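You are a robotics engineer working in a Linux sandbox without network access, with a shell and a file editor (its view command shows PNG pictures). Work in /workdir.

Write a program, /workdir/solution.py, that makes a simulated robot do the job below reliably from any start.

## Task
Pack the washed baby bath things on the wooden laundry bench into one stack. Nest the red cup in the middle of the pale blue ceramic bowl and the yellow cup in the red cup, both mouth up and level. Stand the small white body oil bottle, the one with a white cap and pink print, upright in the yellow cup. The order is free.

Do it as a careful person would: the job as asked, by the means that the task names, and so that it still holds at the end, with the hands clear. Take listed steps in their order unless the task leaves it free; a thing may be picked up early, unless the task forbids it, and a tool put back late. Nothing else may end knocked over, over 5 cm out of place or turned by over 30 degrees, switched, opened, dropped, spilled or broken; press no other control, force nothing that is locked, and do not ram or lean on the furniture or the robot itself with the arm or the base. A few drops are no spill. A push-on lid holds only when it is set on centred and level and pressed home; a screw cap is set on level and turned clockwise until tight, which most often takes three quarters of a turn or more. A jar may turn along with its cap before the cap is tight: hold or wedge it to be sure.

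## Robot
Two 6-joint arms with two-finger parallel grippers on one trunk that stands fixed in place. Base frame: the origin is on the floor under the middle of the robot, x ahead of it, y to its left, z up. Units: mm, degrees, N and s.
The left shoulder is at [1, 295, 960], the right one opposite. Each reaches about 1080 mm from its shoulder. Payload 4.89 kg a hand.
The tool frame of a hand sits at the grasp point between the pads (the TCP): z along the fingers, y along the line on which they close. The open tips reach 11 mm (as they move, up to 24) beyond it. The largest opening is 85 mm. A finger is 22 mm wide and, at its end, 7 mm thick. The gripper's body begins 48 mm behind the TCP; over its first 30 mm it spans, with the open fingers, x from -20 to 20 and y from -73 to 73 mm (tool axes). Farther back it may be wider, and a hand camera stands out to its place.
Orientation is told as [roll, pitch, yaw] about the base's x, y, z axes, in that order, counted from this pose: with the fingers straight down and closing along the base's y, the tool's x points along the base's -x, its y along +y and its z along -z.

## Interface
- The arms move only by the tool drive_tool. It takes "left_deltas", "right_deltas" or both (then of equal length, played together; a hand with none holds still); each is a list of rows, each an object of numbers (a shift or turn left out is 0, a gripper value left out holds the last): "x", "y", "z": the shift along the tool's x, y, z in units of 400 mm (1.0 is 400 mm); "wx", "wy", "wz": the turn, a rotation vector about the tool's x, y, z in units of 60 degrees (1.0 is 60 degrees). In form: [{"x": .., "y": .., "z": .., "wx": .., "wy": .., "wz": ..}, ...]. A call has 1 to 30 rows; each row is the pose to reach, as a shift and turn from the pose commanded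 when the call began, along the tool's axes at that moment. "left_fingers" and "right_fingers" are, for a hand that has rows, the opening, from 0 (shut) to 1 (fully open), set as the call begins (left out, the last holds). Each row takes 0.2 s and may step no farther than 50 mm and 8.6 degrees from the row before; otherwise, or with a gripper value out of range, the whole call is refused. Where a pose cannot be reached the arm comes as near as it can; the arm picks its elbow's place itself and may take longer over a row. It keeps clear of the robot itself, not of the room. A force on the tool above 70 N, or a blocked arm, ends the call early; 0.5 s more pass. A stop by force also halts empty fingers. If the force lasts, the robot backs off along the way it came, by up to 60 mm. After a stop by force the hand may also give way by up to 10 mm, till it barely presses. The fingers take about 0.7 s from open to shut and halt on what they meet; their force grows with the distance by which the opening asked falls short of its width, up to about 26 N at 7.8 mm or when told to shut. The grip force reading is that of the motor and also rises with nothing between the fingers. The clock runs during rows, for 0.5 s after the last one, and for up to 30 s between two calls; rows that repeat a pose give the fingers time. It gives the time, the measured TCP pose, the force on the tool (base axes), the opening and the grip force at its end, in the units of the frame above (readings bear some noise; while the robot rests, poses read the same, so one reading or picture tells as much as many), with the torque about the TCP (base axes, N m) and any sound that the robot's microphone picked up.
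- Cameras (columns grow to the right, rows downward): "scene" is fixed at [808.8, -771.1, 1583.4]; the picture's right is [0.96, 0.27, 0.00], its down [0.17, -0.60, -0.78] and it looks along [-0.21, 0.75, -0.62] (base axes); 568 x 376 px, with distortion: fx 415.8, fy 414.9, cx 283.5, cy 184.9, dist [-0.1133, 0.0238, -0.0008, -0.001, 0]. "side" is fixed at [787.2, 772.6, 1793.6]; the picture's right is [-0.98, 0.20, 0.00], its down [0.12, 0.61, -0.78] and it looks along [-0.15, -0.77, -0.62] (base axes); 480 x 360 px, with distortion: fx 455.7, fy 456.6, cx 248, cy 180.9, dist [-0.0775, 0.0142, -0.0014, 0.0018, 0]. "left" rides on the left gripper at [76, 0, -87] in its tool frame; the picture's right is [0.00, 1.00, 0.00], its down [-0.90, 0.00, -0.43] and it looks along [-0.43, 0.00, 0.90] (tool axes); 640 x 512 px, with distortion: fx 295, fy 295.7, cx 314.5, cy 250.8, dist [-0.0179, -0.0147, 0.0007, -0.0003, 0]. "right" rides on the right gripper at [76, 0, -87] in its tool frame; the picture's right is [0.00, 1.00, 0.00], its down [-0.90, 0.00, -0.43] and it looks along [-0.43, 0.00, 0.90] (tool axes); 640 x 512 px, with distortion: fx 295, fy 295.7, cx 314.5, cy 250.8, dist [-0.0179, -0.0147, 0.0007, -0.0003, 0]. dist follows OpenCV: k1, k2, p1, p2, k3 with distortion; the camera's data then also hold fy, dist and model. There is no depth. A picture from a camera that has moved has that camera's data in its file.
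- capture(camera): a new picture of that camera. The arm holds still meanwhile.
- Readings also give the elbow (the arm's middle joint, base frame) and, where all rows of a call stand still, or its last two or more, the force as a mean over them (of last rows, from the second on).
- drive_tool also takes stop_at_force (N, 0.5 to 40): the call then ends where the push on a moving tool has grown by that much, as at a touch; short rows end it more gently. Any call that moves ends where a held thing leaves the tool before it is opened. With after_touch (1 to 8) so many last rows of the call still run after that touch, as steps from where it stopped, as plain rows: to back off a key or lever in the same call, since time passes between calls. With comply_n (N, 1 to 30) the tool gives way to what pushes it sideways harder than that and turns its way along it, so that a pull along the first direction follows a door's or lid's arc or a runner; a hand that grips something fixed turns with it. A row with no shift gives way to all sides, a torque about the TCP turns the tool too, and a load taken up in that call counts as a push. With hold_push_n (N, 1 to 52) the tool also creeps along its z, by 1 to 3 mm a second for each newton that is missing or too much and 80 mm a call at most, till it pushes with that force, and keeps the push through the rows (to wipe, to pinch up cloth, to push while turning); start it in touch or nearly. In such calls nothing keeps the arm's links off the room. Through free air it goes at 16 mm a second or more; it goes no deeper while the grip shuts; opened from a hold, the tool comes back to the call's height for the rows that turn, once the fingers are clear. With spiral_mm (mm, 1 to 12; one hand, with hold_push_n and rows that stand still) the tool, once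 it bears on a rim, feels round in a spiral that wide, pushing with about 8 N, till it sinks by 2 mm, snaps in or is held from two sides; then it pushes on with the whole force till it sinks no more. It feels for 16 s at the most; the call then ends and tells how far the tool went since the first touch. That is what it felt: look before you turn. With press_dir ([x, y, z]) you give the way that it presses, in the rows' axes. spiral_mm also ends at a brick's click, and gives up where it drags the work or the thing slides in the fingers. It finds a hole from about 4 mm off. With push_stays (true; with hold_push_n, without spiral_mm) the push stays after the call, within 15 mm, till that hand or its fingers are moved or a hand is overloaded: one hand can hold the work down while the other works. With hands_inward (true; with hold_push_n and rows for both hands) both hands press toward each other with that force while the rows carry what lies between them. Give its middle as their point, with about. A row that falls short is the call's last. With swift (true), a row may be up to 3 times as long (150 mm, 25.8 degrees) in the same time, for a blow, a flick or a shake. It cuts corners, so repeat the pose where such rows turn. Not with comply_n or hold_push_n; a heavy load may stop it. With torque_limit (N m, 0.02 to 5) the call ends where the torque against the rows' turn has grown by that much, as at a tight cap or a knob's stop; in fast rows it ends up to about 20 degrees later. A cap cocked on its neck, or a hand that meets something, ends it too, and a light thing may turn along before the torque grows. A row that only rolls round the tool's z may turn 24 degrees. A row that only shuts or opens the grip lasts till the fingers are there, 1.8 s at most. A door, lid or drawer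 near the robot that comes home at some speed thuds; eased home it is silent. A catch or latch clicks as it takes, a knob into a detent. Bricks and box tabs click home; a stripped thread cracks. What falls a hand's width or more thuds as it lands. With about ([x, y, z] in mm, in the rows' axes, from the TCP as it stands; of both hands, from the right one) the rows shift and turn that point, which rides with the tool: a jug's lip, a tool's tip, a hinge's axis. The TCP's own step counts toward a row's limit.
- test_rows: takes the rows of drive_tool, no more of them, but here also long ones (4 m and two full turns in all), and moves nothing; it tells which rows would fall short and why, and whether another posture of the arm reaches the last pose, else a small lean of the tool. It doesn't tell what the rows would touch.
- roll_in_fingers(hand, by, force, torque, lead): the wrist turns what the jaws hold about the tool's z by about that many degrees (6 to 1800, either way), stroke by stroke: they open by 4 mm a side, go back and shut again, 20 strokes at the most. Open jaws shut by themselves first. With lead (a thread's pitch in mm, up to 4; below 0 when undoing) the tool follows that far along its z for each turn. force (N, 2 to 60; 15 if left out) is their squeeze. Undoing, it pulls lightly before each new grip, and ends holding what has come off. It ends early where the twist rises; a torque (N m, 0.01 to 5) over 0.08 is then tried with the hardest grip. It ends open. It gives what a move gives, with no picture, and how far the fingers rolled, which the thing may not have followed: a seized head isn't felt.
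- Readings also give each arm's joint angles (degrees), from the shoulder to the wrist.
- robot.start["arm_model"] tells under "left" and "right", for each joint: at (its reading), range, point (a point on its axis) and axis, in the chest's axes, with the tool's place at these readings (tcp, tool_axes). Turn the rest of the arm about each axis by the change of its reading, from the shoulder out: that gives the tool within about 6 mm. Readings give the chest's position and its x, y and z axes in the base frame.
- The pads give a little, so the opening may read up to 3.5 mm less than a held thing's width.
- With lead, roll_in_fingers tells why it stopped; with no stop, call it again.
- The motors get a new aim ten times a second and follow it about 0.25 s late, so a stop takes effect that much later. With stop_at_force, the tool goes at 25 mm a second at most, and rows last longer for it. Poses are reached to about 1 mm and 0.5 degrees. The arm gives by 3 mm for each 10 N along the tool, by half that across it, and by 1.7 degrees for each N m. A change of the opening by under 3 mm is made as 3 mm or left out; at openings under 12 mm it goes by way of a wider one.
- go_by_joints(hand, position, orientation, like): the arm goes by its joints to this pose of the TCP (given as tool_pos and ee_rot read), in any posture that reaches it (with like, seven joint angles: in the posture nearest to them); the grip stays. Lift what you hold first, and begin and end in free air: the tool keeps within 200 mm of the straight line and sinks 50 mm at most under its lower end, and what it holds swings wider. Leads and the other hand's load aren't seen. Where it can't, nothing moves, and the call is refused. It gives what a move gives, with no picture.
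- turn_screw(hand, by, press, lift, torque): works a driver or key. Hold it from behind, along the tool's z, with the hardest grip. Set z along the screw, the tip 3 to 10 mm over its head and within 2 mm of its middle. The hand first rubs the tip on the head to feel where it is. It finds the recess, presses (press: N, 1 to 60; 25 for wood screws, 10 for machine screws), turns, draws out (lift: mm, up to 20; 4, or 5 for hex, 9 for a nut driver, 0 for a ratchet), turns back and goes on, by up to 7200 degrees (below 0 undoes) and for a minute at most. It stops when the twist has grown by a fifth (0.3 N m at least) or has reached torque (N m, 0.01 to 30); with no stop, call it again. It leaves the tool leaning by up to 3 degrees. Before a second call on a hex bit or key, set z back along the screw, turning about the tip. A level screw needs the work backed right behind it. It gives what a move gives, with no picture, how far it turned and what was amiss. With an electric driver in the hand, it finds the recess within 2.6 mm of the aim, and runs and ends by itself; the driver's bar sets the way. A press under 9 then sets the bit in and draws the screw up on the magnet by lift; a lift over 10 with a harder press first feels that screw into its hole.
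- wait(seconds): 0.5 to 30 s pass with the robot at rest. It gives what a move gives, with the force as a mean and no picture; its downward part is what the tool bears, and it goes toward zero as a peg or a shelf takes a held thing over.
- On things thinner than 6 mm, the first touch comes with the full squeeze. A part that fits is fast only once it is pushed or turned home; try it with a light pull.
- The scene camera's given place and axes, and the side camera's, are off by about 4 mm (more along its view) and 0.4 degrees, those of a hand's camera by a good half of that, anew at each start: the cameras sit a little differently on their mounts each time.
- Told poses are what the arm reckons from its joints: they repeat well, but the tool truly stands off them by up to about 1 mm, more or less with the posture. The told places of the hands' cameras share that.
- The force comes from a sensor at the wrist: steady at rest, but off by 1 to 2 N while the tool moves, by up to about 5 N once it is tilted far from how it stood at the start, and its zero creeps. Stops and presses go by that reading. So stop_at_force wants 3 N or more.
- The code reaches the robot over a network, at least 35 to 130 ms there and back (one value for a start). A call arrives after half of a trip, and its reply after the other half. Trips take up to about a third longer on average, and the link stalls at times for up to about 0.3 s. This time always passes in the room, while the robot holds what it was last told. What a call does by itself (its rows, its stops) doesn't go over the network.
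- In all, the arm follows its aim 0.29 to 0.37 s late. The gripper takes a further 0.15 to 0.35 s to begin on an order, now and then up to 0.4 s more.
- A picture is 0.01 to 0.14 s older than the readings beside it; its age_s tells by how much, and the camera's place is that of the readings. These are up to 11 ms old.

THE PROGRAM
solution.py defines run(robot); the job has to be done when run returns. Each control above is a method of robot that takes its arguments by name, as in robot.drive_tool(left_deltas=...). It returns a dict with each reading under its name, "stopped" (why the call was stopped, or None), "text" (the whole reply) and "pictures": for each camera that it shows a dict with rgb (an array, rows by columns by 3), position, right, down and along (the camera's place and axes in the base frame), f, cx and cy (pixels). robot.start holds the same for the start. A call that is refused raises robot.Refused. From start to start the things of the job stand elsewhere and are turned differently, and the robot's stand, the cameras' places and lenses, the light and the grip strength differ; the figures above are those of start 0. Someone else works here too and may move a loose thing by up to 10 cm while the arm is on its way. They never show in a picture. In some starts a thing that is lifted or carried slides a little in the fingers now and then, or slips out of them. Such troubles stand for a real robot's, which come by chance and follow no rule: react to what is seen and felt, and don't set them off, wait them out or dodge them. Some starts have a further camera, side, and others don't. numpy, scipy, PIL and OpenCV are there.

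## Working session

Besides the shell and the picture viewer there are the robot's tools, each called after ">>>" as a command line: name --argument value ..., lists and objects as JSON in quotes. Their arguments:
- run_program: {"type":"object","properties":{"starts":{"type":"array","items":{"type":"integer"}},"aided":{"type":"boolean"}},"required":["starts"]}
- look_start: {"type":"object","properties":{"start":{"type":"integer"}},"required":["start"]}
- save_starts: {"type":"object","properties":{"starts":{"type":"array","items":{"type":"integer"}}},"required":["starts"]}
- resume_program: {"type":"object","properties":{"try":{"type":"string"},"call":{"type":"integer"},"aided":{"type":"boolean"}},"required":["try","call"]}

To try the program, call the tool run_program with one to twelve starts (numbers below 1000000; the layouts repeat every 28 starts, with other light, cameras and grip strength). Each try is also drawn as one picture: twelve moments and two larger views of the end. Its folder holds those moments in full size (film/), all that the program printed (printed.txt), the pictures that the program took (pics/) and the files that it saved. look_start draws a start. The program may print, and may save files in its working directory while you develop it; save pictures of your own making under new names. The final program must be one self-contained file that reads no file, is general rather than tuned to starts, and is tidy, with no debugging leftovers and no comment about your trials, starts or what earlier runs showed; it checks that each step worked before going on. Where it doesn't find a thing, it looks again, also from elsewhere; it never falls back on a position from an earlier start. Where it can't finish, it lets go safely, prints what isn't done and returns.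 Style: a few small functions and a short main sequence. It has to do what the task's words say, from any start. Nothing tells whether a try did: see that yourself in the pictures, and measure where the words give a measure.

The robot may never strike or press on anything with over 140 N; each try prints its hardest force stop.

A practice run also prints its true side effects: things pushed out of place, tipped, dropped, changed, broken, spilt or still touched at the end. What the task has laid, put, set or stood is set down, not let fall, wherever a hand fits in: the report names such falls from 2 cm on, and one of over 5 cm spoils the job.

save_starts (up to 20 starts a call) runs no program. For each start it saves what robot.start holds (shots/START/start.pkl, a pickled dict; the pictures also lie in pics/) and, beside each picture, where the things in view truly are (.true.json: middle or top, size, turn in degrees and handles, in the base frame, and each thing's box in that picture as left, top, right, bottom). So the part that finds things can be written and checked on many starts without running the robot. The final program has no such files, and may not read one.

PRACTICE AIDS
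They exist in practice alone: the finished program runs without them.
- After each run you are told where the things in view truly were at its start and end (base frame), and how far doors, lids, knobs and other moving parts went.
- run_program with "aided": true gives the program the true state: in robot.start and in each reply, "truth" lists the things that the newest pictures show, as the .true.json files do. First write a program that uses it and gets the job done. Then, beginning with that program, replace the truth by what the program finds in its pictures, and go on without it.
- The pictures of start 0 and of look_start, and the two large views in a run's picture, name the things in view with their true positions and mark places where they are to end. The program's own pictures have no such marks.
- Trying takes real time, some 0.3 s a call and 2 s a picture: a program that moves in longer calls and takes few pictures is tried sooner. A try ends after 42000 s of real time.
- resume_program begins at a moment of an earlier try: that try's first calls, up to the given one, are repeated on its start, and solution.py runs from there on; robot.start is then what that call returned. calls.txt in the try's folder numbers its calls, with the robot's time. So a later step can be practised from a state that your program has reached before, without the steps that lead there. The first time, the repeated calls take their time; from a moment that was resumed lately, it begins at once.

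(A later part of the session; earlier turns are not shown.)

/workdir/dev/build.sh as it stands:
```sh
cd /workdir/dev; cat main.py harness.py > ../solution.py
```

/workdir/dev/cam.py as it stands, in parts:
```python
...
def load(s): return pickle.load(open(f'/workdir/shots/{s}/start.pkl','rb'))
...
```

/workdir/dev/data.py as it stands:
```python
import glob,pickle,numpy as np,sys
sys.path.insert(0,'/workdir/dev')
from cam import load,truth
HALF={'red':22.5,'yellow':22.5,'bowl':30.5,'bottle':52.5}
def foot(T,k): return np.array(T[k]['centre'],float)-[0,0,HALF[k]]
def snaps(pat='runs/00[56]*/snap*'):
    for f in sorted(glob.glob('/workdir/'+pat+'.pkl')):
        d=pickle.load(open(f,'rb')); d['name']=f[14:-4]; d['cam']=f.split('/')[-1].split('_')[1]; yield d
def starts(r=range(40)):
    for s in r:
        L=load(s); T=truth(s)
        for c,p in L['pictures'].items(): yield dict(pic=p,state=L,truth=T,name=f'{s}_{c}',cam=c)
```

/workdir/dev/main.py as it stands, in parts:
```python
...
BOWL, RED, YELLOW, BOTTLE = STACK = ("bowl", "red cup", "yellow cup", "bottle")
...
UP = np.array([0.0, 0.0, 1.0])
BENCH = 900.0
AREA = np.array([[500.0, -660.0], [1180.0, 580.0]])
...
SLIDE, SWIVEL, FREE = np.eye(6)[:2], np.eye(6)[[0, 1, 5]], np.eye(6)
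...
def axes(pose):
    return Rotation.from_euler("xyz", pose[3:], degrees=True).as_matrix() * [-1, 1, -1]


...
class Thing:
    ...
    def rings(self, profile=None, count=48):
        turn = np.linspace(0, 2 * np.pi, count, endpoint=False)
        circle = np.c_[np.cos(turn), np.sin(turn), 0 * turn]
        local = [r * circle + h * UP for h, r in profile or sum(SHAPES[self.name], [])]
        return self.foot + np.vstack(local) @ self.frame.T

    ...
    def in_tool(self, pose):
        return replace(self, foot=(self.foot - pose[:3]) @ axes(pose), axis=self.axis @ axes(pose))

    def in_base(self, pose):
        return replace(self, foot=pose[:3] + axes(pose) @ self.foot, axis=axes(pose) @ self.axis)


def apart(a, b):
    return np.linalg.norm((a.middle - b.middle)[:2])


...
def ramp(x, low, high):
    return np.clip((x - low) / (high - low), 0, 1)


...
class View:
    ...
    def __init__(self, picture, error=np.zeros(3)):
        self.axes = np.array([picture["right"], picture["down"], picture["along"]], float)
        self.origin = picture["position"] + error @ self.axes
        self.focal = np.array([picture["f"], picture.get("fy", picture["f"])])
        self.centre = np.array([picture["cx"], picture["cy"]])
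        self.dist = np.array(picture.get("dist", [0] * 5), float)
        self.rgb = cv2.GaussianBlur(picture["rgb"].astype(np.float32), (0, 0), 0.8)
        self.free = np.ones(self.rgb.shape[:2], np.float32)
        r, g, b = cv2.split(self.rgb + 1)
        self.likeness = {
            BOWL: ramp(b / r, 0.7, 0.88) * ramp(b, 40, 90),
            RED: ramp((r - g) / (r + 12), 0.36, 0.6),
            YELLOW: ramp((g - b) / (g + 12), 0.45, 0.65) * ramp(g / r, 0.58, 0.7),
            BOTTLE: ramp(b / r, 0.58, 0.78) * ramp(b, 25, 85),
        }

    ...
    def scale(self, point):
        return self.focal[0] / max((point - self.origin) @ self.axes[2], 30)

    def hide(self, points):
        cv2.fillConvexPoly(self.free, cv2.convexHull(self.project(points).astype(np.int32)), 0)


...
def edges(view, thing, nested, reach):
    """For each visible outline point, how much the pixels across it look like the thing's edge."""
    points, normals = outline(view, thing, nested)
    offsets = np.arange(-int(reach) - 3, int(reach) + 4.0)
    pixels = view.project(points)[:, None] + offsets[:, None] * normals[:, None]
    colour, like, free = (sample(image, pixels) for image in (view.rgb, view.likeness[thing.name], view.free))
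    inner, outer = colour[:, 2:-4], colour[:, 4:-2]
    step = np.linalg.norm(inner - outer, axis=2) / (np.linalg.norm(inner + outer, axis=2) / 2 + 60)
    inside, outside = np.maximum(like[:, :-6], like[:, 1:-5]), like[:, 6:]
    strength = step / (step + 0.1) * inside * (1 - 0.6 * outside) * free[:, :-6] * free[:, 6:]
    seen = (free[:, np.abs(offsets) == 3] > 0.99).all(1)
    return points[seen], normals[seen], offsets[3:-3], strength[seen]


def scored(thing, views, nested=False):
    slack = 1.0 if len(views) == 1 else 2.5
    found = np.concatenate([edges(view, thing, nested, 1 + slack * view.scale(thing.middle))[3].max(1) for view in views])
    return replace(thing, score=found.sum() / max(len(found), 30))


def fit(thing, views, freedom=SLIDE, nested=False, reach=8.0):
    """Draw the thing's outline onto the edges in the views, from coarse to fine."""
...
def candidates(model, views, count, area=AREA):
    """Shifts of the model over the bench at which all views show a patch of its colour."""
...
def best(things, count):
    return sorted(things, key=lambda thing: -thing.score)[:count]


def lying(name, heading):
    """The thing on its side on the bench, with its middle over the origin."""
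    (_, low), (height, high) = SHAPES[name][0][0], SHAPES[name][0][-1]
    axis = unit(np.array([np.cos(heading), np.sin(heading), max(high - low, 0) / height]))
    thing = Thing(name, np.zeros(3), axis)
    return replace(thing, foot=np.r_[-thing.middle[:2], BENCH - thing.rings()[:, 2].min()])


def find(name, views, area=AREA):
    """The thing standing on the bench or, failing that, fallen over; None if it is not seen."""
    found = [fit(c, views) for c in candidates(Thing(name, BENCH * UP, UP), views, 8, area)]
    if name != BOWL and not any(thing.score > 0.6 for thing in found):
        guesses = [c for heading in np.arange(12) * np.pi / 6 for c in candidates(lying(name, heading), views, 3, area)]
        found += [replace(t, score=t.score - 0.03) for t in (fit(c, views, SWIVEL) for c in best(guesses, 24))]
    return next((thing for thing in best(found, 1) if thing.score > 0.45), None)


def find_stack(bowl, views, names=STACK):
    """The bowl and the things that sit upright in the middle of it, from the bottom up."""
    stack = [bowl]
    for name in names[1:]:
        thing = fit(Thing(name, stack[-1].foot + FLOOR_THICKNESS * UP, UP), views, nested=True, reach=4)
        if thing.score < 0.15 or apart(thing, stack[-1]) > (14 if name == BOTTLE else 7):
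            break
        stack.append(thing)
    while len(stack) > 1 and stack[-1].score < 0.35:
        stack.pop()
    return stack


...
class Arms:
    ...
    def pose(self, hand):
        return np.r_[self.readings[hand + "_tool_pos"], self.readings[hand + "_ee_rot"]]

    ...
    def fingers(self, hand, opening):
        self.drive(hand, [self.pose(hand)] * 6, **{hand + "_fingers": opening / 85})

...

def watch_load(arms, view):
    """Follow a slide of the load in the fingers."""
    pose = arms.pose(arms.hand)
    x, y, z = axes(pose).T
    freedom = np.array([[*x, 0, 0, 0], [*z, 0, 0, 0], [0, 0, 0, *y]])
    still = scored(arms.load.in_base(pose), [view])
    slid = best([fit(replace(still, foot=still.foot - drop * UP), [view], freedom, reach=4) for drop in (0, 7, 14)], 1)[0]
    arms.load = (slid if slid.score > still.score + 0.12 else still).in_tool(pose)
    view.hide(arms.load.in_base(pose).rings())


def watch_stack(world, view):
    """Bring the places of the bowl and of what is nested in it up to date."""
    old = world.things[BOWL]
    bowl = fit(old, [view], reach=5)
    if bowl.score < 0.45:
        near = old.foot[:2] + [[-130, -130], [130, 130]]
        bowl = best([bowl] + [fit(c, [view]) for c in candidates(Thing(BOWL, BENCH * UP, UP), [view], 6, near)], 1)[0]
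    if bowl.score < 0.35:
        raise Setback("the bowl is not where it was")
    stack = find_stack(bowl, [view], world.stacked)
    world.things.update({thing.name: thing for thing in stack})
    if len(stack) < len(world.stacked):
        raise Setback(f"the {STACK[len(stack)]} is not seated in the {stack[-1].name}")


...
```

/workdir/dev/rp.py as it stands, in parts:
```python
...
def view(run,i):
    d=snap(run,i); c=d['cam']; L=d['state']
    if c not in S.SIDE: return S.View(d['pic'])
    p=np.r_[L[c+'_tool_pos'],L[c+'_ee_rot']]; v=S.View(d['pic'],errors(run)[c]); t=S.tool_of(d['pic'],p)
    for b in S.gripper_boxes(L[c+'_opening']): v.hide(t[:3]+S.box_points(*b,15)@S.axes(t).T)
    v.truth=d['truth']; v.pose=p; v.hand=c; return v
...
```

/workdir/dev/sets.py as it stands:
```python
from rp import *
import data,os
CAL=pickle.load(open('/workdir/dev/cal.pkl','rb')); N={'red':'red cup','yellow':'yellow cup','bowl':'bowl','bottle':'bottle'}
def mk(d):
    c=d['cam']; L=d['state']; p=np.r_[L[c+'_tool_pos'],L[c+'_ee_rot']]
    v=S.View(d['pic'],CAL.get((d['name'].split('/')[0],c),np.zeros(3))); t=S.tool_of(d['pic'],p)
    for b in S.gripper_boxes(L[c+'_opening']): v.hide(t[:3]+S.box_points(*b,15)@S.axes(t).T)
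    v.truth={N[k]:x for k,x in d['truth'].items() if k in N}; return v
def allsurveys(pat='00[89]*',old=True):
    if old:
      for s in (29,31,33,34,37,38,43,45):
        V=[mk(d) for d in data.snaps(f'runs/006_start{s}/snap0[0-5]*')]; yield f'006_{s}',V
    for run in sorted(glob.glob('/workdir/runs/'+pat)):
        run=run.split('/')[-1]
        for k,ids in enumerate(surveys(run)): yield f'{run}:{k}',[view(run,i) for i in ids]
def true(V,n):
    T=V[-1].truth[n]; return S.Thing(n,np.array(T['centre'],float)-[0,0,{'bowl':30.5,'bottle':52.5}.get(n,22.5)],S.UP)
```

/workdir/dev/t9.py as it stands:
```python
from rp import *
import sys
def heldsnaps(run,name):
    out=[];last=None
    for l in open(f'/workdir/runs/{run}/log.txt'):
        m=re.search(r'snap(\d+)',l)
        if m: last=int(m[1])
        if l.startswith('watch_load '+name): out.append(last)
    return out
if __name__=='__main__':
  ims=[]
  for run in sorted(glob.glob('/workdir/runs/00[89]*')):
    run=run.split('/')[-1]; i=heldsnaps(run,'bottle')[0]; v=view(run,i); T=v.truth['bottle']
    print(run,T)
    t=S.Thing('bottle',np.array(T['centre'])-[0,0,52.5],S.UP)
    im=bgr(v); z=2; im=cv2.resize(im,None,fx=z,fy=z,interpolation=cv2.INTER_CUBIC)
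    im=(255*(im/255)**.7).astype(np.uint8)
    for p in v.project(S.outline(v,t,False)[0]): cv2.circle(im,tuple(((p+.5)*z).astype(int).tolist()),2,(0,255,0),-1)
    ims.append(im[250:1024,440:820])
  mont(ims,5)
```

```bash
cd /workdir/dev; cp main.py main_v1.py; python - <<'E'
s=open('main.py').read()
s=s.replace("BOTTLE: ramp(b / r, 0.58, 0.78) * ramp(b, 25, 85),","BOTTLE: ramp(b / r, 0.52, 0.9) * ramp(b, 25, 85),")
s=s.replace("strength = step / (step + 0.1) * inside * (1 - 0.6 * outside) * free[:, :-6] * free[:, 6:]","strength = step / (step + 0.1) * np.sqrt(inside) * (1 - 0.8 * outside**3) * free[:, :-6] * free[:, 6:]")
s=s.replace('''def scored(thing, views, nested=False):
    slack = 1.0 if len(views) == 1 else 2.5
    found = np.concatenate([edges(view, thing, nested, 1 + slack * view.scale(thing.middle))[3].max(1) for view in views])
    return replace(thing, score=found.sum() / max(len(found), 30))
''','''def scored(thing, views, nested=False, share=1.0):
    """The thing with the mean edge strength along its outline, or along the weakest share of that."""
    slack = 1.0 if len(views) == 1 else 2.5
    found = np.concatenate([edges(view, thing, nested, 1 + slack * view.scale(thing.middle))[3].max(1) for view in views])
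    found = np.sort(found)[:int(share * len(found))]
    return replace(thing, score=found.sum() / max(len(found), 30))
''')
open('main.py','w').write(s)
E
cat > t14.py <<'E'
from sets import *
from t9 import heldsnaps
from dataclasses import replace
for name in ('bottle','red cup','yellow cup'):
  for run in sorted(glob.glob('/workdir/runs/00[89]*')):
    run=run.split('/')[-1]; i=heldsnaps(run,name)[0]; line=''
    for pure in (0,1):
        v=view(run,i); t=true([v],name)
        if pure: v.likeness[name]=v.likeness[name]*0+.4
        x,y,z=S.axes(v.pose).T
        F=np.array([[*x,0,0,0],[*z,0,0,0],[0,0,0,*y]])
        s0=S.scored(t,[v]).score
        fs=[S.fit(replace(t,foot=t.foot-d*S.UP),[v],F,reach=4) for d in (-14,-7,0,7,14)]
        b=S.best(fs,1)[0]
        line+=' | %.2f best %.2f %-16s %3.0f off7 %.2f off14 %.2f'%(s0,b.score,np.round(b.foot-t.foot).astype(int),b.tilt,*[S.scored(replace(t,foot=t.foot+d*S.UP),[v]).score for d in (7,14)])
    print(name[:3],run[-3:],int(round(v.pose[4])),line)
E
python t14.py
```

```text
bot t33 -55  | 0.37 best 0.41 [  0 -13  -6]     27 off7 0.38 off14 0.32 | 0.39 best 0.39 [ 0 -1  0]         3 off7 0.33 off14 0.31
bot 100 -45  | 0.32 best 0.41 [-3 -1  1]         3 off7 0.28 off14 0.30 | 0.41 best 0.41 [-2 -1  2]         1 off7 0.32 off14 0.29
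bot 101 -35  | 0.36 best 0.36 [-1  0  1]         0 off7 0.22 off14 0.19 | 0.43 best 0.43 [0 0 0]            0 off7 0.33 off14 0.27
bot 102 -25  | 0.37 best 0.45 [-2  1  4]         0 off7 0.29 off14 0.26 | 0.43 best 0.45 [ 1  0 -2]         2 off7 0.36 off14 0.33
bot 103 -45  | 0.31 best 0.35 [-5 -1  1]         9 off7 0.29 off14 0.26 | 0.40 best 0.37 [-10  -3   0]      8 off7 0.32 off14 0.28
bot 104 -25  | 0.34 best 0.41 [-2  0  7]         9 off7 0.35 off14 0.24 | 0.43 best 0.44 [ 1  0 -1]         6 off7 0.37 off14 0.30
bot 105 -15  | 0.42 best 0.45 [  7  -4 -12]      7 off7 0.35 off14 0.27 | 0.43 best 0.44 [-1  0  3]         2 off7 0.38 off14 0.37
bot 106 0  | 0.70 best 0.73 [ 1  1 -4]         4 off7 0.55 off14 0.44 | 0.47 best 0.47 [ 1  0 -2]         3 off7 0.43 off14 0.36
bot 107 -15  | 0.37 best 0.54 [ 10   3 -16]     11 off7 0.36 off14 0.27 | 0.45 best 0.45 [0 0 0]            1 off7 0.41 off14 0.36
red t33 20  | 0.76 best 0.78 [ 0 -1 -1]         0 off7 0.38 off14 0.35 | 0.46 best 0.47 [-1 -2 -1]         1 off7 0.33 off14 0.32
red 100 -20  | 0.72 best 0.72 [0 0 0]            2 off7 0.24 off14 0.11 | 0.45 best 0.45 [0 0 0]            1 off7 0.26 off14 0.25
red 101 -10  | 0.69 best 0.71 [-1  0  0]         1 off7 0.20 off14 0.14 | 0.44 best 0.44 [-2  0  0]         3 off7 0.28 off14 0.27
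red 102 -10  | 0.73 best 0.73 [1 0 0]            1 off7 0.30 off14 0.18 | 0.45 best 0.45 [0 0 0]            1 off7 0.30 off14 0.26
red 103 -20  | 0.69 best 0.72 [ 0  2 -1]         3 off7 0.17 off14 0.13 | 0.43 best 0.45 [-1  2 -1]         2 off7 0.23 off14 0.24
red 104 -20  | 0.64 best 0.76 [-1  0 -2]         0 off7 0.17 off14 0.11 | 0.40 best 0.46 [ 0  0 -2]         2 off7 0.23 off14 0.26
red 105 -20  | 0.75 best 0.76 [ 1 -1 -1]         2 off7 0.24 off14 0.18 | 0.46 best 0.46 [0 0 0]            1 off7 0.27 off14 0.24
red 106 -20  | 0.77 best 0.77 [0 0 0]            2 off7 0.25 off14 0.08 | 0.46 best 0.46 [-1  0  0]         1 off7 0.28 off14 0.24
red 107 -20  | 0.72 best 0.72 [0 0 0]            0 off7 0.24 off14 0.15 | 0.44 best 0.44 [0 0 0]            0 off7 0.28 off14 0.25
yel t33 -10  | 0.53 best 0.53 [-1 -1  1]         2 off7 0.12 off14 0.10 | 0.49 best 0.49 [-2 -2  2]         3 off7 0.28 off14 0.19
yel 100 0  | 0.54 best 0.57 [-1  0 -1]         2 off7 0.19 off14 0.13 | 0.45 best 0.45 [-2 -1  0]         1 off7 0.25 off14 0.22
yel 101 -10  | 0.52 best 0.54 [-2  1  0]         1 off7 0.12 off14 0.10 | 0.40 best 0.42 [-3  1  1]         2 off7 0.24 off14 0.23
yel 102 -20  | 0.70 best 0.70 [ 0  0 -1]         2 off7 0.20 off14 0.14 | 0.48 best 0.49 [-2 -1  0]         0 off7 0.21 off14 0.19
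yel 103 -10  | 0.55 best 0.55 [-4 -1  2]         6 off7 0.13 off14 0.11 | 0.43 best 0.44 [-6 -1  4]         9 off7 0.26 off14 0.23
yel 104 -10  | 0.57 best 0.57 [0 0 1]            2 off7 0.21 off14 0.15 | 0.46 best 0.46 [-1  0  1]         1 off7 0.31 off14 0.21
yel 105 0  | 0.56 best 0.56 [ 1  0 -1]         1 off7 0.27 off14 0.21 | 0.44 best 0.45 [-1  0  0]         1 off7 0.30 off14 0.23
yel 106 -10  | 0.61 best 0.61 [0 0 1]            2 off7 0.23 off14 0.16 | 0.49 best 0.49 [-1  0  2]         1 off7 0.36 off14 0.24
yel 107 0  | 0.62 best 0.63 [ 0  0 -1]         1 off7 0.37 off14 0.26 | 0.47 best 0.47 [0 0 0]            1 off7 0.35 off14 0.25
```

```bash
cd /workdir/dev; cat > t15.py <<'E'
from sets import *
import sys
names=sys.argv[1].split(',')
for name,V in allsurveys():
    vs=[V[i] for i in (0,2,3,5)]; line=name[-10:].ljust(11)
    for n in names:
        t=true(V,n)
        if t.foot[2]>903: line+='| %s nested'%n[:3]+' '*30; continue
        up=[S.scored(S.fit(c,vs),vs,share=.5) for c in S.candidates(S.Thing(n,S.BENCH*S.UP,S.UP),vs,8)]
        g=[c for h in np.arange(12)*np.pi/6 for c in S.candidates(S.lying(n,h),vs,3)] if n!='bowl' else []
        ly=[S.scored(S.fit(c,vs,S.SWIVEL),vs,share=.5) for c in S.best(g,24)]
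        m=lambda L: max([x.score for x in L]+[0]); b=S.best([x for x in up if S.apart(x,t)<8],1)
        line+='| %s %.2f e%.1f up %.2f ly %.2f same %.2f '%(n[:3],m(b),S.apart(b[0],t) if b else -1,m([x for x in up if S.apart(x,t)>=8]),m([x for x in ly if S.apart(x,t)>40]),m([x for x in ly if S.apart(x,t)<=40]))
    print(line,flush=True)
E
(python t15.py bottle,bowl > o1.txt &  python t15.py "red cup,yellow cup" > o2.txt; wait); paste o1.txt <(cut -c12- o2.txt)
```

```text
006_29     | bot 0.50 e1.3 up 0.13 ly 0.27 same 0.00 | bow 0.70 e0.9 up 0.11 ly 0.00 same 0.00 	| red 0.65 e1.0 up 0.06 ly 0.08 same 0.57 | yel 0.68 e1.4 up 0.09 ly 0.31 same 0.37 
006_31     | bot 0.59 e3.6 up 0.08 ly 0.27 same 0.00 | bow 0.75 e2.7 up 0.23 ly 0.00 same 0.00 	| red 0.68 e2.3 up 0.11 ly 0.14 same 0.57 | yel 0.69 e2.9 up 0.14 ly 0.26 same 0.53 
006_33     | bot 0.43 e1.4 up 0.07 ly 0.21 same 0.00 | bow 0.58 e1.9 up 0.16 ly 0.00 same 0.00 	| red 0.71 e1.0 up 0.11 ly 0.16 same 0.62 | yel 0.56 e1.0 up 0.11 ly 0.13 same 0.45 
006_34     | bot 0.00 e-1.0 up 0.49 ly 0.36 same 0.00 | bow 0.61 e4.3 up 0.23 ly 0.00 same 0.00 	| red 0.65 e3.5 up 0.10 ly 0.05 same 0.61 | yel 0.49 e3.2 up 0.09 ly 0.30 same 0.23 
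006_37     | bot 0.63 e1.7 up 0.08 ly 0.20 same 0.00 | bow 0.45 e2.0 up 0.13 ly 0.00 same 0.00 	| red 0.72 e2.1 up 0.19 ly 0.23 same 0.55 | yel 0.54 e1.9 up 0.08 ly 0.14 same 0.44 
006_38     | bot 0.46 e2.9 up 0.10 ly 0.25 same 0.00 | bow 0.67 e2.8 up 0.26 ly 0.00 same 0.00 	| red 0.68 e1.5 up 0.16 ly 0.22 same 0.61 | yel 0.48 e1.8 up 0.13 ly 0.17 same 0.37 
006_43     | bot 0.69 e1.6 up 0.13 ly 0.26 same 0.00 | bow 0.70 e2.2 up 0.13 ly 0.00 same 0.00 	| red 0.70 e1.8 up 0.08 ly 0.13 same 0.58 | yel 0.58 e1.4 up 0.10 ly 0.23 same 0.43 
006_45     | bot 0.60 e1.4 up 0.15 ly 0.22 same 0.00 | bow 0.75 e1.4 up 0.14 ly 0.00 same 0.00 	| red 0.70 e1.2 up 0.09 ly 0.11 same 0.57 | yel 0.56 e1.4 up 0.11 ly 0.22 same 0.48 
_start33:0 | bot 0.44 e0.6 up 0.11 ly 0.20 same 0.00 | bow 0.59 e1.4 up 0.15 ly 0.00 same 0.00 	| red 0.71 e0.1 up 0.07 ly 0.05 same 0.65 | yel 0.54 e1.0 up 0.09 ly 0.10 same 0.46 
_start33:1 | bot nested                              | bow 0.48 e1.5 up 0.19 ly 0.00 same 0.00 	| red nested                              | yel nested                              
start100:0 | bot 0.45 e1.1 up 0.14 ly 0.27 same 0.00 | bow 0.66 e0.6 up 0.32 ly 0.00 same 0.00 	| red 0.69 e0.8 up 0.05 ly 0.15 same 0.59 | yel 0.62 e1.3 up 0.09 ly 0.10 same 0.55 
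start100:1 | bot 0.47 e2.1 up 0.15 ly 0.25 same 0.00 | bow 0.65 e0.9 up 0.34 ly 0.00 same 0.00 	| red nested                              | yel nested                              
start100:2 | bot nested                              | bow 0.58 e1.1 up 0.34 ly 0.00 same 0.00 	| red nested                              | yel nested                              
start101:0 | bot 0.68 e1.6 up 0.12 ly 0.20 same 0.00 | bow 0.67 e1.8 up 0.17 ly 0.00 same 0.00 	| red 0.71 e1.2 up 0.03 ly 0.04 same 0.63 | yel 0.53 e2.1 up 0.09 ly 0.18 same 0.45 
start101:1 | bot nested                              | bow 0.69 e2.6 up 0.24 ly 0.00 same 0.00 	| red nested                              | yel nested                              
start102:0 | bot 0.53 e2.2 up 0.14 ly 0.23 same 0.00 | bow 0.65 e2.7 up 0.13 ly 0.00 same 0.00 	| red 0.73 e3.2 up 0.06 ly 0.12 same 0.67 | yel 0.65 e1.6 up 0.08 ly 0.10 same 0.57 
start102:1 | bot nested                              | bow 0.63 e2.3 up 0.30 ly 0.00 same 0.00 	| red nested                              | yel nested                              
start103:0 | bot 0.61 e4.8 up 0.15 ly 0.24 same 0.00 | bow 0.67 e2.7 up 0.28 ly 0.00 same 0.00 	| red 0.70 e2.4 up 0.05 ly 0.04 same 0.65 | yel 0.62 e1.7 up 0.10 ly 0.12 same 0.49 
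start103:1 | bot nested                              | bow 0.61 e2.4 up 0.20 ly 0.00 same 0.00 	| red nested                              | yel nested                              
start104:0 | bot 0.54 e2.7 up 0.12 ly 0.28 same 0.00 | bow 0.64 e1.9 up 0.26 ly 0.00 same 0.00 	| red 0.71 e0.7 up 0.06 ly 0.08 same 0.62 | yel 0.61 e1.2 up 0.11 ly 0.15 same 0.39 
start104:1 | bot 0.53 e1.3 up 0.11 ly 0.25 same 0.00 | bow 0.65 e2.0 up 0.32 ly 0.00 same 0.00 	| red 0.37 e1.7 up 0.08 ly 0.04 same 0.28 | yel 0.60 e1.2 up 0.08 ly 0.13 same 0.42 
start104:2 | bot nested                              | bow 0.53 e1.4 up 0.22 ly 0.00 same 0.00 	| red nested                              | yel nested                              
start105:0 | bot 0.36 e0.8 up 0.17 ly 0.19 same 0.00 | bow 0.57 e1.1 up 0.31 ly 0.00 same 0.00 	| red 0.73 e2.3 up 0.06 ly 0.06 same 0.64 | yel 0.61 e2.5 up 0.04 ly 0.07 same 0.50 
start105:1 | bot 0.31 e1.6 up 0.16 ly 0.19 same 0.00 | bow 0.61 e0.8 up 0.27 ly 0.00 same 0.00 	| red 0.71 e2.2 up 0.03 ly 0.05 same 0.64 | yel 0.59 e1.8 up 0.04 ly 0.07 same 0.48 
start105:2 | bot 0.43 e0.9 up 0.11 ly 0.19 same 0.00 | bow 0.54 e0.9 up 0.23 ly 0.00 same 0.00 	| red nested                              | yel nested                              
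start105:3 | bot nested                              | bow 0.52 e0.5 up 0.23 ly 0.00 same 0.00 	| red nested                              | yel nested                              
start106:0 | bot 0.43 e0.5 up 0.15 ly 0.26 same 0.00 | bow 0.70 e0.9 up 0.32 ly 0.00 same 0.00 	| red 0.67 e0.7 up 0.05 ly 0.05 same 0.61 | yel 0.63 e0.2 up 0.12 ly 0.30 same 0.42 
start106:1 | bot 0.43 e0.6 up 0.13 ly 0.24 same 0.00 | bow 0.70 e1.0 up 0.35 ly 0.00 same 0.00 	| red 0.66 e1.2 up 0.05 ly 0.08 same 0.62 | yel 0.65 e0.3 up 0.11 ly 0.21 same 0.51 
start106:2 | bot nested                              | bow 0.66 e1.1 up 0.30 ly 0.00 same 0.00 	| red nested                              | yel nested                              
start107:0 | bot 0.33 e0.4 up 0.18 ly 0.24 same 0.00 | bow 0.64 e1.5 up 0.23 ly 0.00 same 0.00 	| red 0.69 e0.5 up 0.11 ly 0.20 same 0.65 | yel 0.68 e0.6 up 0.12 ly 0.28 same 0.56 
start107:1 | bot 0.34 e0.4 up 0.16 ly 0.23 same 0.00 | bow 0.65 e1.6 up 0.15 ly 0.00 same 0.00 	| red nested                              | yel 0.62 e0.6 up 0.11 ly 0.23 same 0.43 
```

```bash
cd /workdir/dev; python - <<'E'
s=open('main.py').read()
a=s.index("def find(name"); b=s.index("def find_stack")
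s=s[:a]+'''def find(name, views, area=AREA):
    """The thing standing on the bench or lying on its side; None if it is not seen."""
    found = [fit(c, views) for c in candidates(Thing(name, BENCH * UP, UP), views, 8, area)]
    if name != BOWL:
        guesses = [c for heading in np.arange(12) * np.pi / 6 for c in candidates(lying(name, heading), views, 3, area)]
        found += [fit(c, views, SWIVEL) for c in best(guesses, 24)]
    found = [scored(thing, views, share=0.5) for thing in found]
    return next(iter(best([thing for thing in found if thing.score > (0.23 if thing.tilt < 1 and name != BOWL else 0.36)], 1)), None)


'''+s[b:]
a=s.index("def watch_load"); b=s.index("def watch_stack")
s=s[:a]+'''def watch_load(arms, view):
    """Follow a slide of the load in the fingers."""
    pose = arms.pose(arms.hand)
    x, y, z = axes(pose).T
    freedom = np.array([[*x, 0, 0, 0], [*z, 0, 0, 0], [0, 0, 0, *y]])
    view.likeness[BOTTLE].fill(0.5)  # in the shade of the hand the bottle does not look white
    still = scored(arms.load.in_base(pose), [view])
    slid = best([fit(replace(still, foot=still.foot - drop * UP), [view], freedom, reach=4) for drop in (0, 7, 14)], 1)[0]
    arms.load = (slid if slid.score > 1.2 * still.score else still).in_tool(pose)
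    view.hide(arms.load.in_base(pose).rings())


'''+s[b:]
open('main.py','w').write(s)
E
sh build.sh
```

```text
(no output)
```

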